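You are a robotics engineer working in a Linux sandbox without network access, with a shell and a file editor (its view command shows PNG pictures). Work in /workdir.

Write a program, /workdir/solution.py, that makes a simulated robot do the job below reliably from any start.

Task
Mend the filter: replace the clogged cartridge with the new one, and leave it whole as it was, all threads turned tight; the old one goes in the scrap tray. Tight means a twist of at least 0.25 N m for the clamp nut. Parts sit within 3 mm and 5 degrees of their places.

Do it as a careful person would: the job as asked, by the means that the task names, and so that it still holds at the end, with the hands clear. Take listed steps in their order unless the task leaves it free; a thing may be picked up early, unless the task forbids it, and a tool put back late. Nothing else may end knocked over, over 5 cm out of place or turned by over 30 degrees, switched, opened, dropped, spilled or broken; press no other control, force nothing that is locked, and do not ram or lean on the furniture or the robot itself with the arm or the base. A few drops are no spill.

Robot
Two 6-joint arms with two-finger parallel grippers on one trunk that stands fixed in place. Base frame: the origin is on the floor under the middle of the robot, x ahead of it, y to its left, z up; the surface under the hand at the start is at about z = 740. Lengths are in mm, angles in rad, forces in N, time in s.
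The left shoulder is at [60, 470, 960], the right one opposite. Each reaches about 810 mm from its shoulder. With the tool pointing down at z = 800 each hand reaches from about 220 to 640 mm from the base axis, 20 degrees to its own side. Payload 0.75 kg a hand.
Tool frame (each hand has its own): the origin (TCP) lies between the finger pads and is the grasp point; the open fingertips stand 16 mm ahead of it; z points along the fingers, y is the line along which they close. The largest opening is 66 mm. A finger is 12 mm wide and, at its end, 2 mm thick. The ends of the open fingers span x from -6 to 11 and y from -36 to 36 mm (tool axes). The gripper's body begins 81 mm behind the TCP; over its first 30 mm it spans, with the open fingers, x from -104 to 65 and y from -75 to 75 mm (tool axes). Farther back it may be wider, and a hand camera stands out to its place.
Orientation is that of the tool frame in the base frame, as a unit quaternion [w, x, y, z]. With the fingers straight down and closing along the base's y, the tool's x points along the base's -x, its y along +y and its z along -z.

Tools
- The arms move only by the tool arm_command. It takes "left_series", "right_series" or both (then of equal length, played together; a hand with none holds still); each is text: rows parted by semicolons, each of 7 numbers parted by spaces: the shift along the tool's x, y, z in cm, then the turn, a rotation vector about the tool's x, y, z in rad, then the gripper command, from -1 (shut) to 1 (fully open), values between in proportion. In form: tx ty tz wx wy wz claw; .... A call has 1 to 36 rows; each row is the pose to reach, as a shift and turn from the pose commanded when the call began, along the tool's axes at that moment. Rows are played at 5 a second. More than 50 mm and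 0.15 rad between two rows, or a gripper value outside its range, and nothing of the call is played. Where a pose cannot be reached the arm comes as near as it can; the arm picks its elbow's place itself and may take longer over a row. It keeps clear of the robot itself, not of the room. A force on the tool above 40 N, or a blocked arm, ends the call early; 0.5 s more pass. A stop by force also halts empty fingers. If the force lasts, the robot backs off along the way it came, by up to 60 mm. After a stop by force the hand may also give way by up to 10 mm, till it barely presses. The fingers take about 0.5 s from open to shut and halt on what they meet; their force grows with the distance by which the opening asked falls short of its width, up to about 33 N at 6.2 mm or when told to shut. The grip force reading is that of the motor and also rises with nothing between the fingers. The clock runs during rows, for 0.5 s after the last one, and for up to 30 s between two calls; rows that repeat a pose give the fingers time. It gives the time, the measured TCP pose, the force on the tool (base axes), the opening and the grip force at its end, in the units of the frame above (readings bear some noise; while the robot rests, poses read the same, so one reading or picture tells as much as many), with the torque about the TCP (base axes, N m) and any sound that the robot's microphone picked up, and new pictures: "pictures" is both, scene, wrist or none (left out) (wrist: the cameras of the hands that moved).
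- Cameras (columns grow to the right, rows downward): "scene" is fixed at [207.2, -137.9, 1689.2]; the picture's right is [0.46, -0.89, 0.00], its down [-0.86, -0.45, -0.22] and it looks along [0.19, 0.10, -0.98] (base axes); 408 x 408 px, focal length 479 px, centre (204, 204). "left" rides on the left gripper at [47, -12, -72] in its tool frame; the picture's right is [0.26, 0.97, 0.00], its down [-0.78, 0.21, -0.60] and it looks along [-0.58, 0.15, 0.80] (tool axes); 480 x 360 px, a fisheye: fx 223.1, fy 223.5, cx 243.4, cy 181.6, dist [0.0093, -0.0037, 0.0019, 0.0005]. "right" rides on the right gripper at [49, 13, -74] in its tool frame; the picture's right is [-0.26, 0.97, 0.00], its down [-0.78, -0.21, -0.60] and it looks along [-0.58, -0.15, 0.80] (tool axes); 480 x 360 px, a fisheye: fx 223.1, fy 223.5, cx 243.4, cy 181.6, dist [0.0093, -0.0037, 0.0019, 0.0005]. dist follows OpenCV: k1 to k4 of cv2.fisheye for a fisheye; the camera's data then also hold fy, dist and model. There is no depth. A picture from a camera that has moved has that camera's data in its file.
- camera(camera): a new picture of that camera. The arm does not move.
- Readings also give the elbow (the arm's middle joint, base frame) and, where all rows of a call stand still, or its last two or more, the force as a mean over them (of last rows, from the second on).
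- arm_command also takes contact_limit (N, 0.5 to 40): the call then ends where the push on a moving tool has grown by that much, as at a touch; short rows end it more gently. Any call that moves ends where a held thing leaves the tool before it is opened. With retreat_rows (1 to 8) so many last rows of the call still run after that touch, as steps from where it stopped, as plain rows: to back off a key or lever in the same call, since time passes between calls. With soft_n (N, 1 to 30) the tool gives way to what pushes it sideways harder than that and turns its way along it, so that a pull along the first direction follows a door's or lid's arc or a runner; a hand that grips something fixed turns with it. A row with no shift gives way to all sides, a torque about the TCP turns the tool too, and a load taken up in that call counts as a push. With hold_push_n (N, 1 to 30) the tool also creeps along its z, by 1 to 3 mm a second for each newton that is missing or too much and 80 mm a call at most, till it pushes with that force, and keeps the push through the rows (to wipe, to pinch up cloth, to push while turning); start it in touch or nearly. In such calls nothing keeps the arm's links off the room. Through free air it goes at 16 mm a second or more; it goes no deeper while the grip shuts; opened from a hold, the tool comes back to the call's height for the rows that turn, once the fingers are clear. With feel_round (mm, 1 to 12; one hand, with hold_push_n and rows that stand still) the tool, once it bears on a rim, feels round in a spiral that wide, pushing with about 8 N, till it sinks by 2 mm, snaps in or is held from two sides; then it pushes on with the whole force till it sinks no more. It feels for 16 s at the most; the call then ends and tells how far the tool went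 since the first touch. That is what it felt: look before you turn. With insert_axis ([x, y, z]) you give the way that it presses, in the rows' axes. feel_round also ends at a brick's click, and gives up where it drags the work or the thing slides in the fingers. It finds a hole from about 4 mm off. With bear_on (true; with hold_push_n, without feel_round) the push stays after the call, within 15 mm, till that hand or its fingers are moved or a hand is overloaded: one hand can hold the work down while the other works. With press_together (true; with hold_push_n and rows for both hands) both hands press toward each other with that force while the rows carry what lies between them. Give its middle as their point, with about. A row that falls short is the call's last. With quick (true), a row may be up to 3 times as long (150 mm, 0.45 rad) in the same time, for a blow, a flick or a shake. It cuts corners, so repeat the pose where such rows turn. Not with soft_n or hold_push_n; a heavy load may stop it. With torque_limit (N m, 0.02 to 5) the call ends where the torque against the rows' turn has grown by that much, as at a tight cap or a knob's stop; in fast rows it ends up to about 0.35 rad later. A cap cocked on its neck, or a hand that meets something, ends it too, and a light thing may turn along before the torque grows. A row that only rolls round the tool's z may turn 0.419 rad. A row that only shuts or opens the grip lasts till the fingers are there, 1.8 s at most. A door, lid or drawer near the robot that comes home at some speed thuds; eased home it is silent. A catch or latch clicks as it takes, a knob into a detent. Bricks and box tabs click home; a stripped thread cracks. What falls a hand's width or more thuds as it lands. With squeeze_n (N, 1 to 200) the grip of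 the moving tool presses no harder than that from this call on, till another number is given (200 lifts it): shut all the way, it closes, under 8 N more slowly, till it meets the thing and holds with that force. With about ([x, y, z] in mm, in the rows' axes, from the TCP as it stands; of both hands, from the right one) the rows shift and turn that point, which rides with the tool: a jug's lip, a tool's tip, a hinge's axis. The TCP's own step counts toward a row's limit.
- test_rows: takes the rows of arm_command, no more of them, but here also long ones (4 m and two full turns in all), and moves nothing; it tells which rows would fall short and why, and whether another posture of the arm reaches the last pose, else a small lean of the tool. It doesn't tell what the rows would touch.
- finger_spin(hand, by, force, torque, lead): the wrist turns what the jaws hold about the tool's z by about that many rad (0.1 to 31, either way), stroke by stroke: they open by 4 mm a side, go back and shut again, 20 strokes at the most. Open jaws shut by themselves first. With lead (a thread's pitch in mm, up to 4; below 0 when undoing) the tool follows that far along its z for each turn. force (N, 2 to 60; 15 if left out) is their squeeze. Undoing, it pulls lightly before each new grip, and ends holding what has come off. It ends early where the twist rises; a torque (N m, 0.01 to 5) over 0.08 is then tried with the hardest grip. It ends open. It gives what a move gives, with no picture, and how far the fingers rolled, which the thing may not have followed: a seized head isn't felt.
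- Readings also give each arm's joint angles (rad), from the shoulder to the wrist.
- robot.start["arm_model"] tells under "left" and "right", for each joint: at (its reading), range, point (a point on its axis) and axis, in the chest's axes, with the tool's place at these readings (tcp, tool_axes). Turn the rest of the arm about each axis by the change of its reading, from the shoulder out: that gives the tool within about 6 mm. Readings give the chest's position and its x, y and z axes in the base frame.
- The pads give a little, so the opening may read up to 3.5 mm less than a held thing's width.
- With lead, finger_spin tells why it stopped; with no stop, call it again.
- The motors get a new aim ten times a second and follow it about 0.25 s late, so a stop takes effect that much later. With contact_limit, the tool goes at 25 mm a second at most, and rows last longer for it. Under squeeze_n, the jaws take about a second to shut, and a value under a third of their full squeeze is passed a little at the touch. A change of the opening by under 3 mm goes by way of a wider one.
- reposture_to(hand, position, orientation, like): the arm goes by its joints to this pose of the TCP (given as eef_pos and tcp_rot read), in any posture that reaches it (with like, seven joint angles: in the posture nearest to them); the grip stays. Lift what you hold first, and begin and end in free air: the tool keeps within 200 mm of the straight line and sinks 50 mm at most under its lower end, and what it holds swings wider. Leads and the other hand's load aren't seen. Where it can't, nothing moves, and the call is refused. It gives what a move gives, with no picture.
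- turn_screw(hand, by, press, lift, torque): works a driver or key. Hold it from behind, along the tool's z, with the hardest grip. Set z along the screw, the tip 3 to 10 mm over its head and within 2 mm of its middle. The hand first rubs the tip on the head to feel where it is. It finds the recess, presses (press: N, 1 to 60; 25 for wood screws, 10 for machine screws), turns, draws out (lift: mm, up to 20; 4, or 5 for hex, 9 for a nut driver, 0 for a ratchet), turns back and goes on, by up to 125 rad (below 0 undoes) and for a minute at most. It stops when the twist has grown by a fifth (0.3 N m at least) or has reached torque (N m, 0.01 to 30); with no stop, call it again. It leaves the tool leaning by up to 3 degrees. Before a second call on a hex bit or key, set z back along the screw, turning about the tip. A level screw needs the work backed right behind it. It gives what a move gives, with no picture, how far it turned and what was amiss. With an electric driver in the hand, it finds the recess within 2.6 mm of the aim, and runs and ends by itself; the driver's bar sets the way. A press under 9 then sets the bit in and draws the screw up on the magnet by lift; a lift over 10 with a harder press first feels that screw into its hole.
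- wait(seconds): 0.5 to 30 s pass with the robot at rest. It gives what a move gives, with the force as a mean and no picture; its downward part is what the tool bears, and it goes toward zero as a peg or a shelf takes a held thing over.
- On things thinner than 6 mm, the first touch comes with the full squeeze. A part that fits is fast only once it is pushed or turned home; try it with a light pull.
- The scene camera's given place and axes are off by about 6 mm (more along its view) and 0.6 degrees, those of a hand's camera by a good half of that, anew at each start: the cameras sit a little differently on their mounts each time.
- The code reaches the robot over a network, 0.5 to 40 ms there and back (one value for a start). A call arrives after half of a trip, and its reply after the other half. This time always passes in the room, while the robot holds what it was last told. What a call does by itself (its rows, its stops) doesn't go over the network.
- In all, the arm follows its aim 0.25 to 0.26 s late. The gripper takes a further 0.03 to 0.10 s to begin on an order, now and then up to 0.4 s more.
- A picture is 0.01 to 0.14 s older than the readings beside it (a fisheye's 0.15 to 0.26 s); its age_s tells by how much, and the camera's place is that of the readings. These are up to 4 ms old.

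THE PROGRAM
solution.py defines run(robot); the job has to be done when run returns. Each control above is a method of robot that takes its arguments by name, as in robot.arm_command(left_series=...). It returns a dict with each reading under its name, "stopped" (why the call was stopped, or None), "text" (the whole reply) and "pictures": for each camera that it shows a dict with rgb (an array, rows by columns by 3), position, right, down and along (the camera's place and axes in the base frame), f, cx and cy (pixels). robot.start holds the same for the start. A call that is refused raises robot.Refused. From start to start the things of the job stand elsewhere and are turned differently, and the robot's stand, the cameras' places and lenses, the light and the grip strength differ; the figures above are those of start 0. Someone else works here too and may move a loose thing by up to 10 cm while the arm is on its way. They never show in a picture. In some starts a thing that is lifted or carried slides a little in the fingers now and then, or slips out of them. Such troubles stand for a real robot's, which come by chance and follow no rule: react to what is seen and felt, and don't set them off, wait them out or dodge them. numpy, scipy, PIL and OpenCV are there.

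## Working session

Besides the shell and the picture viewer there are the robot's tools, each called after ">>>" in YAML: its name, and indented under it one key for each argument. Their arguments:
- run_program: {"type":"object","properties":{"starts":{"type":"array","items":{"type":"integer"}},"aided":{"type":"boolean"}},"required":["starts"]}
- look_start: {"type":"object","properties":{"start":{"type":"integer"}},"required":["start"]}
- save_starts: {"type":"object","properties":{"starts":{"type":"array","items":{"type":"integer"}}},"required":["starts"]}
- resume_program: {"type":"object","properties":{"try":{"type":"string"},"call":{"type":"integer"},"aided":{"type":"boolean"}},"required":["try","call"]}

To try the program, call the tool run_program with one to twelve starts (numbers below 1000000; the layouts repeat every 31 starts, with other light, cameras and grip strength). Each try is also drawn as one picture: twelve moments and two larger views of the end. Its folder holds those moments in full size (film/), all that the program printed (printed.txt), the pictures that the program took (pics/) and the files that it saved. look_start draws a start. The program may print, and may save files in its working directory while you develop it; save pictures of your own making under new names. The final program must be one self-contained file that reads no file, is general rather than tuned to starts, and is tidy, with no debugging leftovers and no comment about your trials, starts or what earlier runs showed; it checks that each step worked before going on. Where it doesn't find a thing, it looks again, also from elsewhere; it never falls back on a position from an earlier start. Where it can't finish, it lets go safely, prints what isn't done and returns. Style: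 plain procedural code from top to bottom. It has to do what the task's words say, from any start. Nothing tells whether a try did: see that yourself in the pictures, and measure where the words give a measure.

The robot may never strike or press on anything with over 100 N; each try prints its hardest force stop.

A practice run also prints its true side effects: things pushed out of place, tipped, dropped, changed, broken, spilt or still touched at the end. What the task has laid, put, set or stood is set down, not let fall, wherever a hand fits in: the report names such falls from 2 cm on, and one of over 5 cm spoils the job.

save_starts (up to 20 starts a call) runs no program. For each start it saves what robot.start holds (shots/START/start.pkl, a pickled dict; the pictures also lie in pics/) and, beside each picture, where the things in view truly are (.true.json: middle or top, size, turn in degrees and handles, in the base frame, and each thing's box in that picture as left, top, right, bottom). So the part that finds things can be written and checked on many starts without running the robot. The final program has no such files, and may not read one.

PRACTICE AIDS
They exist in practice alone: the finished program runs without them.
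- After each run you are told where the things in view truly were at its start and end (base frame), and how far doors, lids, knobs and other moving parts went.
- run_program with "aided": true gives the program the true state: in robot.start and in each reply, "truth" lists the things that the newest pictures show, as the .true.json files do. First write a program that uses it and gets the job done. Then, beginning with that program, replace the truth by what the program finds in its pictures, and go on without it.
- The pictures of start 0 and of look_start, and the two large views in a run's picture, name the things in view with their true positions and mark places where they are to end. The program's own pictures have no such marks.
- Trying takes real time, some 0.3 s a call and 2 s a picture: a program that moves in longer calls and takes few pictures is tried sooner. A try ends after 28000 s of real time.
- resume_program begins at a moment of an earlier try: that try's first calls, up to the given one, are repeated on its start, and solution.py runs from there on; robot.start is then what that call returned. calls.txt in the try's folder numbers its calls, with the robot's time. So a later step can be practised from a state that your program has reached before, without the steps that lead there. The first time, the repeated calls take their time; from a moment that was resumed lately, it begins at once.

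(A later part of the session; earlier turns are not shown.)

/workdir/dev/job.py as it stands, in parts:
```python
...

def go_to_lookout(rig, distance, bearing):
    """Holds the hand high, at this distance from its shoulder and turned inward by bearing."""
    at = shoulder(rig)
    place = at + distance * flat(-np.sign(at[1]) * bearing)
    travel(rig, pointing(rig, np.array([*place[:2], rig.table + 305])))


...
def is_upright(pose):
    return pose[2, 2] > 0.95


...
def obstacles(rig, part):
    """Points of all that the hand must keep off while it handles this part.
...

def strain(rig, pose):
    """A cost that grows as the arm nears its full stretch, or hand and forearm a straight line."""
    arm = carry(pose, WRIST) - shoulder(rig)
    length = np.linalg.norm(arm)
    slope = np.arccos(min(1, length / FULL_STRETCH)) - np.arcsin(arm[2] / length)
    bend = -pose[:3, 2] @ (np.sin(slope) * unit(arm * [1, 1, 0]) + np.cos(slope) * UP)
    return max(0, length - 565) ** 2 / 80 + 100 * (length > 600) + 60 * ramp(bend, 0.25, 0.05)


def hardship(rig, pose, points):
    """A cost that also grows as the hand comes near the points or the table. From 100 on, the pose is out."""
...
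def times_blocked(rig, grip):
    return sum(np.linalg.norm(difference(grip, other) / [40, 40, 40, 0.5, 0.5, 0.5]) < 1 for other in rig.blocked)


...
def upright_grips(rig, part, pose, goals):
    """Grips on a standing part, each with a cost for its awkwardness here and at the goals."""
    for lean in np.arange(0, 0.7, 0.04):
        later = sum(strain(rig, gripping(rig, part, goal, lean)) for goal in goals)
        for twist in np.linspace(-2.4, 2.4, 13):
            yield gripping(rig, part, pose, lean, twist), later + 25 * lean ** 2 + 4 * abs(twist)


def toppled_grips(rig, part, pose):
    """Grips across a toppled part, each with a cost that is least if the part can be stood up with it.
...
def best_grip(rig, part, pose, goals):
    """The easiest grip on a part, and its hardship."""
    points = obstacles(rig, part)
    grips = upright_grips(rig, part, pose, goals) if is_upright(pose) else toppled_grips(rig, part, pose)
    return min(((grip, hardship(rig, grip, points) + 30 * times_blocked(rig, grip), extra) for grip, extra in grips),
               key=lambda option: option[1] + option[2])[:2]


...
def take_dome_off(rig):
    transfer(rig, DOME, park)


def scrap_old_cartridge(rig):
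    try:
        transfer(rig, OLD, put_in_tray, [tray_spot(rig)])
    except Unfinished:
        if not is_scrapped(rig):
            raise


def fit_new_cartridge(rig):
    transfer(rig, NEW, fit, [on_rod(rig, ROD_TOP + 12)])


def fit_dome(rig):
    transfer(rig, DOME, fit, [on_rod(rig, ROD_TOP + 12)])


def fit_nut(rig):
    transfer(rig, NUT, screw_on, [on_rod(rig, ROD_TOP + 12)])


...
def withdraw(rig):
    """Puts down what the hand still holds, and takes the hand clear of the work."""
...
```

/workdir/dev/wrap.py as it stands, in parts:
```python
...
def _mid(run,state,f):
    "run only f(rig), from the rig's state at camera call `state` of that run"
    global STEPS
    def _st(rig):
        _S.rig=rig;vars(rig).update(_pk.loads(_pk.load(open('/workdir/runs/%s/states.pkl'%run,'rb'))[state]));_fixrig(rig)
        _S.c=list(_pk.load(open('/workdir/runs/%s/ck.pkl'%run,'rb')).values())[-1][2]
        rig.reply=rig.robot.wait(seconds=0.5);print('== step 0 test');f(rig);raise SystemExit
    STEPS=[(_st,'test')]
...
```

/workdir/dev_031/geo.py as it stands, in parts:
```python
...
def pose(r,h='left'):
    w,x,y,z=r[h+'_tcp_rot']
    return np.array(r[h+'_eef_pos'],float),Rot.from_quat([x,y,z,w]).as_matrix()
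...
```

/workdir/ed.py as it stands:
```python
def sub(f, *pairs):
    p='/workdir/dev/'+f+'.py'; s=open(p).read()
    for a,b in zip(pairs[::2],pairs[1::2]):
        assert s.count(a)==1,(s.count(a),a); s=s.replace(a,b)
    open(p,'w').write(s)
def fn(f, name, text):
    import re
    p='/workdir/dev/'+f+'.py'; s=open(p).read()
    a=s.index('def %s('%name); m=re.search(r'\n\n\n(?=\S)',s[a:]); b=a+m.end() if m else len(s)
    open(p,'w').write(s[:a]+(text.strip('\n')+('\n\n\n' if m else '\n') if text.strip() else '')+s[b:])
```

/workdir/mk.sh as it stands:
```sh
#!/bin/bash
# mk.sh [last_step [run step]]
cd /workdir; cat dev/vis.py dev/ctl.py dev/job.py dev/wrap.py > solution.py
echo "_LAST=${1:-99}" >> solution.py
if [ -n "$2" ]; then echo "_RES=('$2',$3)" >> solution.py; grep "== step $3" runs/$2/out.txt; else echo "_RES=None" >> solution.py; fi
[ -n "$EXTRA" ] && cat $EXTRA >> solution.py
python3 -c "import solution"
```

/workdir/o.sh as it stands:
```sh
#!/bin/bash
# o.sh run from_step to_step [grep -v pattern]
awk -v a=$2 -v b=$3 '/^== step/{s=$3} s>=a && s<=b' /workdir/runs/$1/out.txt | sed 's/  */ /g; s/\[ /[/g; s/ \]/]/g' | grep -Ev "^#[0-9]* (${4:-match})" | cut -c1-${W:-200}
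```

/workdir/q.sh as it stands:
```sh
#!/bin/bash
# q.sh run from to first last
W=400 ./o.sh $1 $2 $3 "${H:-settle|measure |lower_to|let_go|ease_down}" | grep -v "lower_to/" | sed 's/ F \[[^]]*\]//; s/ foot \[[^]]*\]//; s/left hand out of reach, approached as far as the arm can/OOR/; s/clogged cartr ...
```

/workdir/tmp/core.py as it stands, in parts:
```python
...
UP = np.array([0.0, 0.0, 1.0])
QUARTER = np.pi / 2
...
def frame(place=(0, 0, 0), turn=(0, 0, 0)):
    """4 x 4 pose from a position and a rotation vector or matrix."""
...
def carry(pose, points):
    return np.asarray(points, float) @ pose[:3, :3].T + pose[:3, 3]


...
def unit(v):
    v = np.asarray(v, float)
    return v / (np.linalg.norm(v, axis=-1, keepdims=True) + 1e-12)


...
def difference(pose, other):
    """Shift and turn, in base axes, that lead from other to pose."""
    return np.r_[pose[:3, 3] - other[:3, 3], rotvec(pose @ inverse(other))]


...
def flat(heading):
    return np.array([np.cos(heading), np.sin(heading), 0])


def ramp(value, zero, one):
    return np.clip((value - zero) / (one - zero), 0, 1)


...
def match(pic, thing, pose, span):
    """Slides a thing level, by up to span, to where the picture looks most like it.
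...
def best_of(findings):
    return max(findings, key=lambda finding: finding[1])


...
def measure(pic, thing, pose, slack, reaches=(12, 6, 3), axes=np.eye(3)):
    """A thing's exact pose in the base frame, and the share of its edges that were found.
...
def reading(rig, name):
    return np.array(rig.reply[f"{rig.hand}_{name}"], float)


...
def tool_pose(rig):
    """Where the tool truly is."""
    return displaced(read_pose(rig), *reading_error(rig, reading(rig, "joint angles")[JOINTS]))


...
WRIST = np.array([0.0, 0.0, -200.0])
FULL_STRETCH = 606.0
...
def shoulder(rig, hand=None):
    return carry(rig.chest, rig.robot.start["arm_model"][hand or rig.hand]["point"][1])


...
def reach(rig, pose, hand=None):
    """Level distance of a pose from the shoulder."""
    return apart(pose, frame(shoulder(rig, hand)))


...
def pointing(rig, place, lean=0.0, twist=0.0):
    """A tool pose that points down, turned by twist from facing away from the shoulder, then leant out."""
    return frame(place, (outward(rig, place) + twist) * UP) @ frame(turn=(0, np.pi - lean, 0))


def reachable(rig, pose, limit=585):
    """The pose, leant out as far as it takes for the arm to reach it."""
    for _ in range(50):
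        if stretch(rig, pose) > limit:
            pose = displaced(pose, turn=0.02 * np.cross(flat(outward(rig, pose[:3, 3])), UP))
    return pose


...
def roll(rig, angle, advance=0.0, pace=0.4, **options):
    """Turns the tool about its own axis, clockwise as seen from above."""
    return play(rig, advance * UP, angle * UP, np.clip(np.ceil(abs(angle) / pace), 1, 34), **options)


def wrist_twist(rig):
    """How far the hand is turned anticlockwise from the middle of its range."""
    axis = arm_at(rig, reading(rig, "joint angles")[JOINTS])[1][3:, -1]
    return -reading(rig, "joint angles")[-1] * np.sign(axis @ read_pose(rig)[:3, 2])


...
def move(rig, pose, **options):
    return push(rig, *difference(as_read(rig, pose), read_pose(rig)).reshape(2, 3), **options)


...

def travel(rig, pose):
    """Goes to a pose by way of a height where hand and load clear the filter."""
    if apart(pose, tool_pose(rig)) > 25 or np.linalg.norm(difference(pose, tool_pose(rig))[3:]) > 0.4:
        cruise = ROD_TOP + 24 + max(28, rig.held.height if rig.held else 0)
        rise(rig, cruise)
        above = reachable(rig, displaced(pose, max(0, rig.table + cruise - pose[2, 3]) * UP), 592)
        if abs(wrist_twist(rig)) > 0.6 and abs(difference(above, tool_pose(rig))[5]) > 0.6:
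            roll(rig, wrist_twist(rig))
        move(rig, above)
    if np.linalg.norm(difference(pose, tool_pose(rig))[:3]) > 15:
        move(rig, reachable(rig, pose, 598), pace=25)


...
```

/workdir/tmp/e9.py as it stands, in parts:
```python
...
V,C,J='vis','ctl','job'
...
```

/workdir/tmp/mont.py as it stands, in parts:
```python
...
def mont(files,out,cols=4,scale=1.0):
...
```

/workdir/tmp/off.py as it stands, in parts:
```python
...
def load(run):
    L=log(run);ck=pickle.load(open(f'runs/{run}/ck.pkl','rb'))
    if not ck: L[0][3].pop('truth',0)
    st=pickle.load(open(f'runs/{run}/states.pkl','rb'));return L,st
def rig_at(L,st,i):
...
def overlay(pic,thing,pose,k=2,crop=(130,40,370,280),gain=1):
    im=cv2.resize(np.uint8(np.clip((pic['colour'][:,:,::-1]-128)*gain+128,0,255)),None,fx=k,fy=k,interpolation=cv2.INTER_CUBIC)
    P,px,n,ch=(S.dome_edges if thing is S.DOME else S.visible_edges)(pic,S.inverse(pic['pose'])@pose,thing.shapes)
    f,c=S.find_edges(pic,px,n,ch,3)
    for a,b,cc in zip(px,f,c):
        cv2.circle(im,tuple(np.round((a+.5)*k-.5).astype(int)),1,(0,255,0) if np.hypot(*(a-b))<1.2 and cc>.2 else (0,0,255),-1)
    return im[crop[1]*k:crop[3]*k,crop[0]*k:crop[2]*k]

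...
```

>>> run_program:
  starts: [75,81,106,112,48,49]
  aided: true

```text
start 75: the program ran to its end; ended at 554 s after 411 calls; force stops 0; side effects: none; picture: runs/033_start75/film.png
truly, at the start (base frame, mm): new cartridge middle [487.0, 90.0, 770.0], turned 79.0 degrees; filter dome middle [415.0, -40.0, 818.0], turned -90.0 degrees; clamp nut middle [415.0, -40.0, 870.0], turned -90.0 degrees; clogged cartridge middle [415.0, -40.0, 818.0], turned -90.0 degrees; scrap top [415.0, -220.0, 744.0], turned -90.0 degrees; scrap tray middle [415.0, -220.0, 757.0], turned -90.0 degrees; white hose plug middle [330.0, 309.0, 748.0], turned 90.0 degrees; blue hose plug middle [290.0, 309.0, 748.0], turned 90.0 degrees; red hose plug middle [370.0, 309.0, 748.0], turned 90.0 degrees; green hose plug middle [250.0, 309.0, 748.0], turned 90.0 degrees; yellow hose plug middle [410.0, 309.0, 748.0], turned 90.0 degrees; filter leaflet middle [657.0, 51.0, 873.0], turned -86.0 degrees; orange work t-shirt middle [359.0, -559.0, 782.0], its own corners (two of the hem, then the upper outer ends) [[404.0, -464.0, 742.0], [257.0, -530.0, 742.0], [264.0, -581.0, 753.0], [408.0, -525.0, 741.0]], the middle of its top edge [264.0, -598.0, 742.0], 13% lying open
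truly, at the end (base frame, mm): new cartridge middle [415.0, -41.0, 818.0], turned 76.0 degrees; filter dome middle [414.0, -41.0, 818.0], turned -44.0 degrees; clamp nut middle [415.0, -40.0, 870.0], turned -132.0 degrees; clogged cartridge middle [414.0, -220.0, 774.0], turned -102.0 degrees; scrap top [415.0, -220.0, 744.0], turned -90.0 degrees; green hose plug middle [250.0, 309.0, 748.0], turned 90.0 degrees; blue hose plug middle [290.0, 309.0, 748.0], turned 90.0 degrees; white hose plug middle [330.0, 309.0, 748.0], turned 90.0 degrees; red hose plug middle [370.0, 309.0, 748.0], turned 90.0 degrees; yellow hose plug middle [410.0, 309.0, 748.0], turned 90.0 degrees; scrap tray middle [415.0, -220.0, 757.0], turned -90.0 degrees; orange work t-shirt middle [359.0, -559.0, 782.0], its own corners (two of the hem, then the upper outer ends) [[404.0, -464.0, 742.0], [257.0, -530.0, 742.0], [264.0, -581.0, 753.0], [408.0, -525.0, 741.0]], the middle of its top edge [264.0, -598.0, 742.0], 13% lying open
Trying FORCED DOME table 110 0 ([244.0, -156.0, 769.0], 90)
Trying again: the dome slipped out of the fingers.
Done: the filter is whole and tight, and the clogged cartridge is in the tray.

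start 81: the program ran to its end; ended at 501 s after 402 calls; force stops 0; side effects: none; picture: runs/033_start81/film.png
truly, at the start (base frame, mm): new cartridge middle [445.0, 82.0, 770.0], turned 31.0 degrees; filter dome middle [415.0, -40.0, 818.0], turned -90.0 degrees; clamp nut middle [415.0, -40.0, 870.0], turned -90.0 degrees; clogged cartridge middle [415.0, -40.0, 818.0], turned -90.0 degrees; scrap top [415.0, -220.0, 744.0], turned -90.0 degrees; scrap tray middle [415.0, -220.0, 757.0], turned -90.0 degrees; orange work t-shirt middle [359.0, -559.0, 782.0], its own corners (two of the hem, then the upper outer ends) [[404.0, -464.0, 742.0], [257.0, -530.0, 742.0], [264.0, -581.0, 753.0], [408.0, -525.0, 741.0]], the middle of its top edge [264.0, -598.0, 742.0], 13% lying open; blue hose plug middle [290.0, 309.0, 748.0], turned 90.0 degrees; green hose plug middle [250.0, 309.0, 748.0], turned 90.0 degrees; white hose plug middle [330.0, 309.0, 748.0], turned 90.0 degrees; red hose plug middle [370.0, 309.0, 748.0], turned 90.0 degrees; yellow hose plug middle [410.0, 309.0, 748.0], turned 90.0 degrees
truly, at the end (base frame, mm): new cartridge middle [445.0, 82.0, 770.0], turned 31.0 degrees; filter dome middle [316.0, 121.0, 769.0], turned 151.0 degrees; clamp nut middle [272.0, -66.0, 754.0], turned -101.0 degrees; clogged cartridge middle [415.0, -40.0, 818.0], turned -90.0 degrees; scrap top [415.0, -220.0, 744.0], turned -90.0 degrees; green hose plug middle [248.0, 313.0, 748.0], turned -91.0 degrees; blue hose plug middle [291.0, 312.0, 748.0], turned -40.0 degrees; white hose plug middle [330.0, 309.0, 748.0], turned 90.0 degrees; red hose plug middle [370.0, 309.0, 748.0], turned 90.0 degrees; scrap tray middle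 [415.0, -220.0, 757.0], turned -90.0 degrees; orange work t-shirt middle [359.0, -559.0, 782.0], its own corners (two of the hem, then the upper outer ends) [[404.0, -464.0, 742.0], [257.0, -530.0, 742.0], [264.0, -581.0, 753.0], [408.0, -525.0, 741.0]], the middle of its top edge [264.0, -598.0, 742.0], 13% lying open; yellow hose plug middle [410.0, 309.0, 748.0], turned 90.0 degrees
dome is not where it was.
Trying again: the dome is not where it was.
Trying again: the dome is not where it was.
Trying again: the dome is not where it was.
Trying again: the dome is not where it was.
Trying again: the dome is not where it was.
Trying again: the dome is not where it was.
Stopped: the dome keeps getting lost. Not done: take the dome off; put the clogged cartridge in the tray; fit

start 106: the program ran to its end; ended at 652 s after 519 calls; force stops 0; side effects: none; picture: runs/033_start106/film.png
truly, at the start (base frame, mm): new cartridge middle [487.0, 90.0, 770.0], turned 79.0 degrees; filter dome middle [415.0, -40.0, 818.0], turned -90.0 degrees; clamp nut middle [415.0, -40.0, 870.0], turned -90.0 degrees; clogged cartridge middle [415.0, -40.0, 818.0], turned -90.0 degrees; scrap top [415.0, -220.0, 744.0], turned -90.0 degrees; scrap tray middle [415.0, -220.0, 757.0], turned -90.0 degrees; white hose plug middle [330.0, 309.0, 748.0], turned 90.0 degrees; red hose plug middle [370.0, 309.0, 748.0], turned 90.0 degrees; blue hose plug middle [290.0, 309.0, 748.0], turned 90.0 degrees; yellow hose plug middle [410.0, 309.0, 748.0], turned 90.0 degrees; green hose plug middle [250.0, 309.0, 748.0], turned 90.0 degrees; filter leaflet middle [657.0, 51.0, 873.0], turned -86.0 degrees; orange work t-shirt middle [359.0, -559.0, 782.0],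 its own corners (two of the hem, then the upper outer ends) [[404.0, -464.0, 742.0], [257.0, -530.0, 742.0], [264.0, -581.0, 753.0], [408.0, -525.0, 741.0]], the middle of its top edge [264.0, -598.0, 742.0], 13% lying open
truly, at the end (base frame, mm): new cartridge middle [416.0, -39.0, 818.0], turned 68.0 degrees; filter dome middle [416.0, -40.0, 818.0], turned -91.0 degrees; clamp nut middle [415.0, -40.0, 870.0], turned -178.0 degrees; clogged cartridge middle [414.0, -221.0, 774.0], turned -104.0 degrees; scrap top [415.0, -220.0, 744.0], turned -90.0 degrees; green hose plug middle [250.0, 309.0, 748.0], turned 90.0 degrees; blue hose plug middle [290.0, 309.0, 748.0], turned 90.0 degrees; white hose plug middle [330.0, 309.0, 748.0], turned 90.0 degrees; red hose plug middle [370.0, 309.0, 748.0], turned 90.0 degrees; yellow hose plug middle [410.0, 309.0, 748.0], turned 90.0 degrees; scrap tray middle [415.0, -220.0, 757.0], turned -90.0 degrees; orange work t-shirt middle [359.0, -559.0, 782.0], its own corners (two of the hem, then the upper outer ends) [[404.0, -464.0, 742.0], [257.0, -530.0, 742.0], [264.0, -581.0, 753.0], [408.0, -525.0, 741.0]], the middle of its top edge [264.0, -598.0, 742.0], 13% lying open
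Trying FORCED NEW table 80 0 ([470.0, 76.0, 770.0], 0)
Trying again: the new cartridge slipped out of the fingers.
Trying FORCED NUT table 60 0.6 ([334.0, 85.0, 754.0], 180)
Trying again: the clamp nut slipped out of the fingers.
Trying again: the clamp nut is not where it was.
Done: the filter is whole and tight, and the clogged cartridge is in the tray.

start 112: the program ran to its end; ended at 505 s after 391 calls; force stops 0; side effects: none; picture: runs/033_start112/film.png
truly, at the start (base frame, mm): new cartridge middle [445.0, 82.0, 770.0], turned 31.0 degrees; filter dome middle [415.0, -40.0, 818.0], turned -90.0 degrees; clamp nut middle [415.0, -40.0, 870.0], turned -90.0 degrees; clogged cartridge middle [415.0, -40.0, 818.0], turned -90.0 degrees; scrap top [415.0, -220.0, 744.0], turned -90.0 degrees; white hose plug middle [330.0, 309.0, 748.0], turned 90.0 degrees; red hose plug middle [370.0, 309.0, 748.0], turned 90.0 degrees; scrap tray middle [415.0, -220.0, 757.0], turned -90.0 degrees; blue hose plug middle [290.0, 309.0, 748.0], turned 90.0 degrees; yellow hose plug middle [410.0, 309.0, 748.0], turned 90.0 degrees; green hose plug middle [250.0, 309.0, 748.0], turned 90.0 degrees; filter leaflet middle [730.0, 76.0, 873.0], turned -102.0 degrees
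truly, at the end (base frame, mm): new cartridge middle [414.0, -40.0, 818.0], turned 51.0 degrees; filter dome middle [415.0, -40.0, 818.0], turned 10.0 degrees; clamp nut middle [415.0, -40.0, 870.0], turned 131.0 degrees; clogged cartridge middle [416.0, -216.0, 774.0], turned -105.0 degrees; scrap top [415.0, -220.0, 744.0], turned -90.0 degrees; green hose plug middle [250.0, 309.0, 748.0], turned 90.0 degrees; blue hose plug middle [290.0, 309.0, 748.0], turned 90.0 degrees; white hose plug middle [330.0, 309.0, 748.0], turned 90.0 degrees; red hose plug middle [370.0, 309.0, 748.0], turned 90.0 degrees; yellow hose plug middle [410.0, 309.0, 748.0], turned 90.0 degrees; scrap tray middle [415.0, -220.0, 757.0], turned -90.0 degrees; orange work t-shirt middle [359.0, -559.0, 782.0], its own corners (two of the hem, then the upper outer ends) [[404.0, -464.0, 742.0], [257.0, -530.0, 742.0], [264.0, -581.0, 753.0], [408.0, -525.0, 741.0]], the middle of its top edge [264.0, -598.0, 742.0], 13% lying open
Trying FORCED DOME table 30 -0.8 ([329.0, -40.0, 778.0], 0)
Trying again: the dome slipped out of the fingers.
Trying again: the clamp nut is not where it was.
Done: the filter is whole and tight, and the clogged cartridge is in the tray.

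start 48: the program ran to its end; ended at 438 s after 335 calls; force stops 0; side effects: none; picture: runs/033_start48/film.png
truly, at the start (base frame, mm): new cartridge middle [368.0, 143.0, 770.0], turned 24.0 degrees; filter dome middle [415.0, 10.0, 818.0], turned -90.0 degrees; clamp nut middle [415.0, 10.0, 870.0], turned -90.0 degrees; clogged cartridge middle [415.0, 10.0, 818.0], turned -90.0 degrees; scrap top [415.0, -170.0, 744.0], turned -90.0 degrees; white hose plug middle [330.0, 359.0, 748.0], turned 90.0 degrees; scrap tray middle [415.0, -170.0, 757.0], turned -90.0 degrees; red hose plug middle [370.0, 359.0, 748.0], turned 90.0 degrees; blue hose plug middle [290.0, 359.0, 748.0], turned 90.0 degrees; yellow hose plug middle [410.0, 359.0, 748.0], turned 90.0 degrees; green hose plug middle [250.0, 359.0, 748.0], turned 90.0 degrees; filter leaflet middle [699.0, 16.0, 873.0], turned -84.0 degrees
truly, at the end (base frame, mm): new cartridge middle [415.0, 11.0, 818.0], turned 18.0 degrees; filter dome middle [416.0, 10.0, 818.0], turned -84.0 degrees; clamp nut middle [415.0, 10.0, 870.0], turned -110.0 degrees; clogged cartridge middle [382.0, -153.0, 774.0], turned -106.0 degrees; scrap top [415.0, -170.0, 744.0], turned -90.0 degrees; green hose plug middle [250.0, 359.0, 748.0], turned 90.0 degrees; blue hose plug middle [290.0, 359.0, 748.0], turned 90.0 degrees; orange work t-shirt middle [359.0, -509.0, 782.0], its own corners (two of the hem, then the upper outer ends) [[404.0, -414.0, 742.0], [257.0, -480.0, 742.0], [264.0, -531.0, 753.0], [408.0, -475.0, 741.0]], the middle of its top edge [264.0, -548.0, 742.0], 13% lying open; yellow hose plug middle [410.0, 359.0, 748.0], turned 90.0 degrees; scrap tray middle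 [415.0, -170.0, 757.0], turned -90.0 degrees
Trying FORCED DOME table 30 0.8 ([453.0, 191.0, 778.0], 0)
Trying again: the dome slipped out of the fingers.
Done: the filter is whole and tight, and the clogged cartridge is in the tray.

start 49: the program ran to its end; ended at 530 s after 424 calls; force stops 0; side effects: none; picture: runs/033_start49/film.png
truly, at the start (base frame, mm): new cartridge middle [305.0, 110.0, 770.0], turned -44.0 degrees; filter dome middle [415.0, 60.0, 818.0], turned -90.0 degrees; clamp nut middle [415.0, 60.0, 870.0], turned -90.0 degrees; clogged cartridge middle [415.0, 60.0, 818.0], turned -90.0 degrees; scrap top [415.0, -120.0, 744.0], turned -90.0 degrees; scrap tray middle [415.0, -120.0, 757.0], turned -90.0 degrees; filter leaflet middle [632.0, 131.0, 873.0], turned -96.0 degrees; white hose plug middle [330.0, 409.0, 748.0], turned 90.0 degrees; blue hose plug middle [290.0, 409.0, 748.0], turned 90.0 degrees; red hose plug middle [370.0, 409.0, 748.0], turned 90.0 degrees; green hose plug middle [250.0, 409.0, 748.0], turned 90.0 degrees; yellow hose plug middle [410.0, 409.0, 748.0], turned 90.0 degrees; orange work t-shirt middle [359.0, -459.0, 782.0], its own corners (two of the hem, then the upper outer ends) [[404.0, -364.0, 742.0], [257.0, -430.0, 742.0], [264.0, -481.0, 753.0], [408.0, -425.0, 741.0]], the middle of its top edge [264.0, -498.0, 742.0], 13% lying open
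truly, at the end (base frame, mm): new cartridge middle [414.0, 60.0, 818.0], turned 59.0 degrees; filter dome middle [415.0, 61.0, 818.0], turned -89.0 degrees; clamp nut middle [415.0, 60.0, 870.0], turned -140.0 degrees; clogged cartridge middle [380.0, -101.0, 774.0], turned -104.0 degrees; orange work t-shirt middle [359.0, -459.0, 782.0], its own corners (two of the hem, then the upper outer ends) [[404.0, -364.0, 742.0], [257.0, -430.0, 742.0], [264.0, -481.0, 753.0], [408.0, -425.0, 741.0]], the middle of its top edge [264.0, -498.0, 742.0], 13% lying open; green hose plug middle [250.0, 409.0, 748.0], turned 90.0 degrees; yellow hose plug middle [410.0, 409.0, 748.0], turned 90.0 degrees; scrap tray middle [415.0, -120.0, 757.0], turned -90.0 degrees
Trying FORCED NEW table 50 -0.8 ([305.0, 113.0, 759.0], 90)
Trying again: the new cartridge slipped out of the fingers.
Trying FORCED DOME table 90 0.1 ([271.0, 9.0, 778.0], 0)
Trying again: the dome slipped out of the fingers.
Done: the filter is whole and tight, and the clogged cartridge is in the tray.
```

```bash
cd /workdir && W=120 ./q.sh 033_start81 2 2 1 48; for r in 106 112; do echo; grep -B7 -A1 "nut is not where it was t" runs/033_start$r/out.txt | grep -v settle | sed 's/  */ /g' | cut -c1-150; done
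```

```text
== step 2 take_dome_off call 110 t 156.2
#110 plan_grip lean 0.12 twist 0.00 stretch 545 cost 0
#117 close_on t166 tcp [414 -41 852] ax [4 5] op 56.4
#122 draw_off_rod t172 tcp [414 -41 960] ax [4 5] op 56.4
 #125 transfer/fetch/set_fingers ['heard: thud, thud'] t175 tcp [357 -10 973] ax [5 5] op 66.1
Trying FORCED DOME rod 5 0 ([278.0, 251.0, 768], 90)
#127 free_spot [281 77 740] twist 0.0
Trying again: the dome slipped out of the fingers.
#132 seat_gap inf [278.0, 251.0, 768]
#135 search 0.78 dome at [691 -129 768] tilt 90 hd -4 err [413 -380 -0] tilt 90
#138 recognise 0.26 dome at [680 -115 768] tilt 90 hd 168 err [402 -366 0] tilt 90
#140 search 0.82 dome at [297 264 768] tilt 90 hd 86 err [19 13 0] tilt 90
#144 recognise 0.37 dome at [285 263 767] tilt 90 hd 51 err [7 12 -0] tilt 90
#144 plan_grip lean 0.89 twist -0.78 stretch 598 cost 29
 #146 travel/move/push ['right hand out of reach, approached as far as the arm can: row 6 (row 6: joint 6 at its end (1 
 #147 travel/move/push ['right hand out of reach, approached as far as the arm can: row 3 (row 3: joint 6 at its end (1 
#149 recognise 0.42 dome at [280 254 767] tilt 90 hd 110 err [2 3 -0] tilt 90
#149 plan_grip lean 0.79 twist 1.03 stretch 599 cost 52
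 #150 rise/move/push ['right hand out of reach, approached as far as the arm can: row 2 (row 2: joint 6 at its end (1 is
 #151 rise/move/push ['right hand out of reach, approached as far as the arm can: row 2 (row 2: joint 6 at its end (1 is
 #154 travel/move/push ['right hand out of reach, approached as far as the arm can: row 10 (row 10: joint 4 at its end (
#157 recognise 0.41 dome at [277 253 767] tilt 90 hd -71 err [-0 2 -0] tilt 90
 #158 settle/nudge/push ['right hand out of reach, approached as far as the arm can: row 1 (row 1: joint 4 at its end (1
 #159 settle/nudge/push ['right hand out of reach, approached as far as the arm can: row 4 (row 4: joint 2, 4 at its end
 #160 settle/nudge/push ['right hand out of reach, approached as far as the arm can: row 2 (row 2: joint 2, 4 at its end
 #161 settle/nudge/push ['right hand out of reach, approached as far as the arm can: row 1 (row 1: joint 2, 4 at its end
 #162 settle/nudge/push ['right hand out of reach, approached as far as the arm can: row 1 (row 1: joint 2, 4 at its end
 #163 settle/nudge/push ['right hand out of reach, approached as far as the arm can: row 1 (row 1: joint 2, 4 at its end
 #165 lower_over/move/push ['right hand out of reach, approached as far as the arm can: row 2 (row 2: joint 2, 4 at its 
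#167 look_again RAISED the dome is not where it was t230 tcp [280 235 805] ax [9 40] op 66.3
Trying again: the dome is not where it was.
 #172 travel/move/push ['right hand out of reach, approached as far as the arm can: row 21 (row 21: joint 4 at its end (
 #173 travel/move/push ['right hand out of reach, approached as far as the arm can: row 1 (row 1: joint 4 at its end (1 
#175 seat_gap inf [281.0, 259.0, 768]
 #176 travel/move/push ['right hand out of reach, approached as far as the arm can: row 4 (row 4: joint 4, 6 at its end 
 #177 travel/move/push ['right hand out of reach, approached as far as the arm can: row 2 (row 2: joint 4, 6 at its end 
#179 search 0.55 dome at [625 -100 768] tilt 90 hd -4 err [344 -359 -0] tilt 90
 #180 travel/move/push ['right hand out of reach, approached as far as the arm can: row 2 (row 2: joint 4, 6 at its end 
 #181 travel/move/push ['right hand out of reach, approached as far as the arm can: row 2 (row 2: joint 4, 6 at its end 
#182 search 0.83 dome at [303 273 768] tilt 90 hd 116 err [22 14 0] tilt 90
 #183 travel/move/push ['right hand out of reach, approached as far as the arm can: row 2 (row 2: joint 4, 6 at its end 
 #184 travel/move/push ['right hand out of reach, approached as far as the arm can: row 2 (row 2: joint 4, 6 at its end 
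#186 recognise 0.00 dome at [303 273 778] tilt 0 hd -2 err [22 14 10] tilt 90
#186 recognise 0.00 dome at [429 369 778] tilt 0 hd -2 err [148 110 10] tilt 90
 #187 travel/move/push ['right hand out of reach, approached as far as the arm can: row 1 (row 1: joint 4, 6 at its end 
 #188 travel/move/push ['right hand out of reach, approached as far as the arm can: row 1 (row 1: joint 4, 6 at its end 
#190 search 0.59 dome at [634 -103 768] tilt 90 hd -4 err [353 -362 -0] tilt 90
 #191 travel/move/push ['right hand out of reach, approached as far as the arm can: row 1 (row 1: joint 4, 6 at its end 

 #384 lower_to/move/push row 7 (right hand): touch t475 tcp [256.1 -39. 760.5] ax [-24.5 33.5] op 36.4 F [0.1 1.8 0.7] foot [-166.3 11.7 1.4]
#384 lower_to t475 tcp [256.1 -39. 760.5] ax [-24.5 33.5] op 36.4 F [0.1 1.8 0.7] foot [-166.3 11.7 1.4]
#386 let_go t478 tcp [259.9 -47.8 800.9] ax [-25.1 33. ] op 66.1 F [ 2.4 2.9 -3.4]
#386 plan_grip lean 0.28 twist 2.00 stretch 507 cost 0
#392 recognise 0.94 clamp nut at [250.7 -31.4 754.7] tilt 0 hd -148 err [-2.3 -0.4 0.7] tilt 0
#397 look_again RAISED the clamp nut is not where it was t494 tcp [251.5 -32.2 766.4] ax [-16. -0.5] op 66.1 F [ 0.5 -0.9 1.5]
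Trying again: the clamp nut is not where it was.

#264 put_on_rod t334 tcp [413.4 -41.1 849.7] ax [5.7 6.4] op 56.6 F [ 2.2 3.2 -0.9] foot [-1.4 -0.3 40. ]
#266 let_go t337 tcp [407.7 -47.9 886.4] ax [4.4 4.9] op 65.7 F [-0.1 -0.3 -2.2]
#268 seat_gap 0.1 [414.0, -40.0, 818.0]
== step 6 fit_nut call 268 t 338.2
#268 plan_grip lean 0.08 twist 0.00 stretch 540 cost 1
#273 recognise 0.91 clamp nut at [279.3 44.3 754.1] tilt 0 hd 90 err [0.3 0.3 0.1] tilt 0
#278 look_again RAISED the clamp nut is not where it was t349 tcp [278.1 43. 764.9] ax [2.1 4.3] op 65.7 F [1. 1.3 2.2]
Trying again: the clamp nut is not where it was.
```

```bash
cd /workdir && cat > tmp/t37.py <<'E'
from off import *
import glob
ims=[]
for run,i in(('033_start112',278),('033_start106',397)):
    L,st=load(run);rig,pic,W,T=rig_at(L,st,i);p0=rig.places['clamp nut']
    for s in (p0,S.match(pic,S.NUT,p0,10)[0]):
        p,sh=S.measure(pic,S.NUT,s,S.RESTING);print(sh,S.difference(p,p0).round(1));ims.append(overlay(pic,S.NUT,p,2,(160,90,340,270)))
mont(ims,'tmp/a.png',4,1)
out={}
for r in sorted(glob.glob('runs/03[23]*')+glob.glob('runs/027*')):
    L,st=load(r[5:])
    for i in st:
        tag=L[i][1]
        if 'look_again' not in tag or 'scrap' in tag: continue
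        rig,pic,W,T=rig_at(L,st,i);part=S.NUT if 'nut' in tag else S.DOME if 'dome' in tag else S.NEW;p0=rig.places[part.name]
        if p0[2,2]<.9: continue
        out.setdefault(part.name,[]).append(round(max(S.measure(pic,part,s,S.RESTING)[1] for s in (p0,S.match(pic,part,p0,10)[0])),2))
for k,v in out.items(): print(k,sorted(v))
E
python3 tmp/t37.py; grep -A7 "def look_again" dev_027/job.py
```

```text
0.010256410256410256 [-1.2 -1.4 -0.   0.  -0.   0. ]
0.0 [  9.2 -11.7  -0.    0.   -0.    0. ]
0.023121387283236993 [ 3.1  2.8 -0.  -0.   0.  -0. ]
0.06201550387596899 [ 1.5 13.7  0.  -0.  -0.  -0. ]
new cartridge [0.09, 0.3, 0.49, 0.55, 0.57, 0.57, 0.58, 0.59, 0.59, 0.6, 0.78, 0.81, 0.85, 0.86, 0.92, 0.93, 0.93, 0.94, 0.94, 0.94, 0.94, 0.95, 0.96, 0.96]
dome [0.68, 0.68, 0.7, 0.7, 0.71, 0.71, 0.71, 0.72, 0.72, 0.73, 0.73, 0.73, 0.74, 0.74, 0.75, 0.75, 0.75, 0.76, 0.76, 0.77, 0.78, 0.78, 0.78, 0.79, 0.8, 0.8, 0.81, 0.82]
clamp nut [0.01, 0.06, 0.81, 0.9, 0.9, 0.9, 0.93, 0.94, 0.94, 0.95, 0.95, 0.96, 0.96, 0.96, 0.97, 0.98, 0.98, 0.98, 0.98, 0.99, 1.0]
def look_again(rig, part, pose):
    """Measures a part that should be just about at pose."""
    pic = hand_picture(rig)
    pose, share = best_of(measure(pic, part, start, RESTING) for start in (pose, match(pic, part, pose, 10)[0]))
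    if share < 0.45:
        raise Lost(f"the {part.name} is not where it was")
    return pose
```

View /workdir/tmp/a.png

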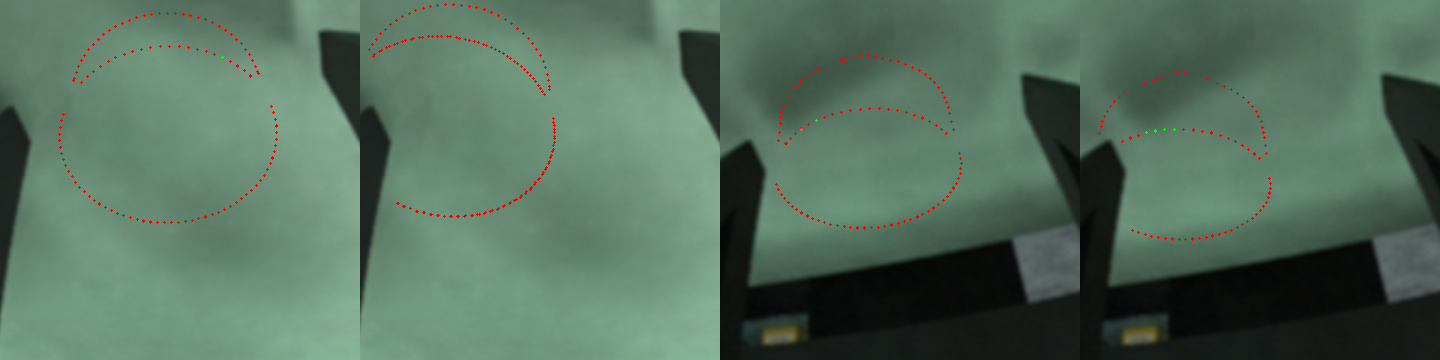

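```bash
cd /workdir && python3 - <<'E'
from ed import *
sub('ctl','''def travel(rig, pose):''','''def lookout_pose(rig, distance, bearing):
    """A pose high over the table, at this distance from the shoulder and turned inward by bearing."""
    at = shoulder(rig)
    place = at + distance * flat(-np.sign(at[1]) * bearing)
    return pointing(rig, np.array([*place[:2], rig.table + 305]))


def forearm_roll(rig):
    return abs(reading(rig, "joint angles")[4])


def unwind(rig):
    """Turns the raised hand back to its plain attitude. A forearm that has rolled over is righted high up."""
    roll(rig, wrist_twist(rig) / 2)
    move(rig, reachable(rig, pointing(rig, tool_pose(rig)[:3, 3]), 592))
    if forearm_roll(rig) > QUARTER:
        high = lookout_pose(rig, 280, 0.6)
        move(rig, high)
        rig.reply = rig.robot.reposture_to(
            hand=rig.hand, position=list(high[:3, 3]), like=rig.robot.start[f"{rig.hand}_joint angles"],
            orientation=list(np.roll(Rotation.from_matrix(high[:3, :3]).as_quat(), 1)))


def travel(rig, pose):''',
'''        if abs(wrist_twist(rig)) > 0.6 and abs(difference(above, tool_pose(rig))[5]) > 0.6:
            roll(rig, wrist_twist(rig))
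''','''        twisted = abs(wrist_twist(rig)) > 0.6 and abs(difference(above, tool_pose(rig))[5]) > 0.6
        if twisted or forearm_roll(rig) > 2.2:
            unwind(rig)
''')
fn('job','go_to_lookout','''
def go_to_lookout(rig, distance, bearing):
    travel(rig, lookout_pose(rig, distance, bearing))
''')
fn('job','strain','''
def strain(rig, pose):
    """A cost that grows as the arm nears its full stretch, the wrist a straight line or the hand the end of its roll."""
    arm = carry(pose, WRIST) - shoulder(rig)
    length, out = np.linalg.norm(arm), unit(arm * [1, 1, 0])
    slope = np.arccos(min(1, length / FULL_STRETCH)) - np.arcsin(arm[2] / length)
    hinge = np.cross(np.cos(slope) * out - np.sin(slope) * UP, pose[:3, 2])
    return (max(0, length - 565) ** 2 / 80 + 100 * (length > 600) + 60 * ramp(hinge @ np.cross(UP, out), 0.25, 0.05)
            + 60 * ramp(unit(hinge) @ pose[:3, 1], -0.9, -0.98))
''')
sub('job','''    grips = upright_grips(rig, part, pose, goals) if is_upright(pose) else toppled_grips(rig, part, pose)
    return min(((grip, hardship(rig, grip, points) + 30 * times_blocked(rig, grip), extra) for grip, extra in grips),
''','''    grips, far = upright_grips(rig, part, pose, goals), 0
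    if not is_upright(pose):
        grips, far = toppled_grips(rig, part, pose), 90 * ramp(reach(rig, pose), 660, 750)
    return min(((grip, far + hardship(rig, grip, points) + 30 * times_blocked(rig, grip), extra)
                for grip, extra in grips),''','''
               key=lambda option: option[1] + option[2])[:2]'''[1:],''' key=lambda option: option[1] + option[2])[:2]''')
E
grep -A10 "^def best_grip" dev/job.py
cat > tmp/t38.py <<'E'
from off import *
import glob
for r in sorted(glob.glob('runs/03[1-3]*')):
    L,st=load(r[5:]);J=np.array([[*r_['left_joint angles'][4:],*r_['right_joint angles'][4:]] for n,t,k,r_ in L if 'left_eef_pos' in r_])
    print(r,np.abs(J).max(0).round(1),J[:,[1,4]].min(0).round(1))
L,st=load('033_start81')
for i in range(144,176):
    if 'left_eef_pos' in L[i][3]: print(i,L[i][1].split('/')[-3:],np.round(L[i][3]['right_joint angles'],1))
E
python3 tmp/t38.py
```

```text
def best_grip(rig, part, pose, goals):
    """The easiest grip on a part, and its hardship."""
    points = obstacles(rig, part)
    grips, far = upright_grips(rig, part, pose, goals), 0
    if not is_upright(pose):
        grips, far = toppled_grips(rig, part, pose), 90 * ramp(reach(rig, pose), 660, 750)
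    return min(((grip, far + hardship(rig, grip, points) + 30 * times_blocked(rig, grip), extra)
                for grip, extra in grips), key=lambda option: option[1] + option[2])[:2]


def plan_grip(rig, part, pose, goals):
runs/031_start12 [0.1 1.6 2.5 1.2 2.  2.7] [0.8 0.8]
runs/032_start43 [0.8 2.2 2.7 0.  1.7 1.1] [0.6 1.5]
runs/032_start44 [0.  1.6 0.9 0.2 1.7 2.5] [1.5 0.2]
runs/032_start45 [0.1 1.6 2.5 0.  1.7 1.1] [0.6 1.6]
runs/032_start46 [1.1 2.  2.5 0.  1.9 1.1] [0.5 1.6]
runs/032_start47 [1.3 1.7 2.6 0.  1.8 1. ] [0.1 1.5]
runs/032_start50 [0.  1.7 0.9 2.3 1.7 2.6] [1.5 0.7]
runs/033_start106 [0.  1.6 0.9 1.9 2.2 2.5] [1.5 0.5]
runs/033_start112 [0.  1.6 0.9 0.9 1.7 2.5] [1.5 0.1]
runs/033_start48 [0.1 1.9 2.5 0.  1.8 0.9] [0.3 1.6]
runs/033_start49 [1.1 1.8 2.5 0.  1.7 0.9] [-0.6  1.6]
runs/033_start75 [0.  1.7 0.9 1.  2.  2.5] [1.5 0.4]
runs/033_start81 [0.6 1.9 1.8 3.1 1.6 3.1] [ 0.7 -1.6]
145 ['rise', 'move', 'push'] [ 1.4 -0.1  0.   2.5 -2.7  0.2  2.7]
146 ['travel', 'move', 'push'] [ 1.3  0.4  0.   1.7 -2.8 -0.1  3. ]
147 ['travel', 'move', 'push'] [ 1.3  0.6  0.   1.5 -2.6 -0.2  3. ]
148 ['look_at', 'look_near', 'hand_picture'] [ 1.3  0.6  0.   1.5 -2.6 -0.2  3. ]
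150 ['rise', 'move', 'push'] [ 1.3  0.6  0.   1.5 -2.6 -0.2  3.1]
151 ['rise', 'move', 'push'] [ 1.3  0.6  0.   1.5 -2.7 -0.3  3.1]
152 ['rise', 'move', 'push'] [ 1.2  0.6  0.   1.5 -2.7 -0.3  3.1]
153 ['pick_off_table', 'travel', 'roll'] [ 1.2  0.6  0.   1.5 -2.7 -0.3  0.1]
154 ['travel', 'move', 'push'] [ 1.3  0.8  0.   1.  -3.1 -0.5  1.5]
155 ['travel', 'move', 'push'] [ 1.3  1.1  0.   0.7 -3.1 -0.6  2.2]
156 ['look_at', 'look_near', 'hand_picture'] [ 1.3  1.1  0.   0.7 -3.1 -0.6  2.2]
158 ['settle', 'nudge', 'push'] [ 1.3  1.1  0.   0.7 -3.1 -0.6  2.2]
159 ['settle', 'nudge', 'push'] [ 1.3  1.2  0.   0.6 -3.1 -0.6  2.2]
160 ['settle', 'nudge', 'push'] [ 1.3  1.2  0.   0.5 -3.1 -0.6  2.2]
161 ['settle', 'nudge', 'push'] [ 1.3  1.2  0.   0.5 -3.1 -0.6  2.2]
162 ['settle', 'nudge', 'push'] [ 1.3  1.2  0.   0.5 -3.1 -0.6  2.2]
163 ['settle', 'nudge', 'push'] [ 1.3  1.2  0.   0.5 -3.1 -0.6  2.2]
164 ['settle', 'nudge', 'push'] [ 1.3  1.2  0.   0.5 -3.1 -0.6  2.2]
165 ['lower_over', 'move', 'push'] [ 1.3  1.2  0.   0.6 -3.1 -0.6  2.2]
166 ['pick_off_table', 'look_again', 'hand_picture'] [ 1.3  1.2  0.   0.6 -3.1 -0.6  2.2]
168 ['take_dome_off', 'transfer', 'set_fingers'] [ 1.3  1.2  0.   0.6 -3.1 -0.6  2.2]
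169 ['rise', 'move', 'push'] [ 1.3  1.1  0.   0.5 -3.1 -0.8  2.2]
170 ['rise', 'move', 'push'] [ 1.3  1.1  0.   0.5 -3.1 -0.8  2.2]
171 ['view', 'travel', 'roll'] [ 1.3  1.   0.   0.5 -3.1 -0.8  0. ]
172 ['travel', 'move', 'push'] [ 0.9  0.8  0.   0.8 -3.1 -1.6 -2.9]
173 ['travel', 'move', 'push'] [ 0.9  0.7  0.   0.9 -3.1 -1.6 -3. ]
174 ['look_for', 'seat_gap', 'hand_picture'] [ 0.9  0.7  0.   0.9 -3.1 -1.6 -3. ]
```

```bash
cd /workdir && python3 - <<'E'
from ed import *
fn('job','view','''
def view(rig, part, place):
    """Brings the hand camera to bear on a place, from as near and as steeply as is safe."""
    points, options = obstacles(rig, part), []
    for back in range(70, 400, 10):
        for lean in np.arange(0, 0.8, 0.06):
            lookout = pointing(rig, place, lean) @ frame((back / 4, 0, -back))
            if lookout[2, 3] > rig.table + 175:
                options.append((lookout, -hardship(rig, lookout, points) - back / 20 - 5 * lean))
    travel(rig, best_of(options)[0])
''')
E
cat > tmp/x81.py <<'E'
def _exp(rig):
    take_dome_off(rig);scrap_old_cartridge(rig);fit_new_cartridge(rig);fit_dome(rig);fit_nut(rig);print('Done');withdraw(rig)
_mid('033_start81',167,_exp)
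E
EXTRA=tmp/x81.py ./mk.sh
```

```text
(no output)
```

>>> resume_program:
  try: "033_start81"
  call: 167
  aided: true

```text
start 81: the program ran to its end; ended at 808 s after 451 calls; force stops 0; side effects: none; picture: runs/034_start81/film.png
truly, at the start (base frame, mm): new cartridge middle [445.0, 82.0, 770.0], turned 31.0 degrees; filter dome middle [415.0, -40.0, 818.0], turned -90.0 degrees; clamp nut middle [415.0, -40.0, 870.0], turned -90.0 degrees; clogged cartridge middle [415.0, -40.0, 818.0], turned -90.0 degrees; scrap top [415.0, -220.0, 744.0], turned -90.0 degrees; scrap tray middle [415.0, -220.0, 757.0], turned -90.0 degrees; orange work t-shirt middle [359.0, -559.0, 782.0], its own corners (two of the hem, then the upper outer ends) [[404.0, -464.0, 742.0], [257.0, -530.0, 742.0], [264.0, -581.0, 753.0], [408.0, -525.0, 741.0]], the middle of its top edge [264.0, -598.0, 742.0], 13% lying open; blue hose plug middle [290.0, 309.0, 748.0], turned 90.0 degrees; green hose plug middle [250.0, 309.0, 748.0], turned 90.0 degrees; white hose plug middle [330.0, 309.0, 748.0], turned 90.0 degrees; red hose plug middle [370.0, 309.0, 748.0], turned 90.0 degrees; yellow hose plug middle [410.0, 309.0, 748.0], turned 90.0 degrees
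truly, at the end (base frame, mm): new cartridge middle [414.0, -40.0, 818.0], turned 51.0 degrees; filter dome middle [414.0, -40.0, 818.0], turned 153.0 degrees; clamp nut middle [415.0, -40.0, 870.0], turned 167.0 degrees; clogged cartridge middle [414.0, -221.0, 774.0], turned -105.0 degrees; scrap top [415.0, -220.0, 744.0], turned -90.0 degrees; blue hose plug middle [291.0, 312.0, 748.0], turned -40.0 degrees; green hose plug middle [249.0, 311.0, 748.0], turned 57.0 degrees; white hose plug middle [330.0, 309.0, 748.0], turned 90.0 degrees; red hose plug middle [370.0, 309.0, 748.0], turned 90.0 degrees; yellow hose plug middle [410.0, 309.0, 748.0], turned 90.0 degrees; scrap tray middle [415.0, -220.0, 757.0], turned -90.0 degrees; orange work t-shirt middle [359.0, -559.0, 782.0], its own corners (two of the hem, then the upper outer ends) [[404.0, -464.0, 742.0], [257.0, -530.0, 742.0], [264.0, -581.0, 753.0], [408.0, -525.0, 741.0]], the middle of its top edge [264.0, -598.0, 742.0], 13% lying open
Trying the other arm: the right hand cannot get at the dome.
Trying again: the dome is not where it was.
Trying again: the dome is not where it was.
Trying again: the dome is not where it was.
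Trying again: the dome is not where it was.
Trying again: the dome is not where it was.
Done
```

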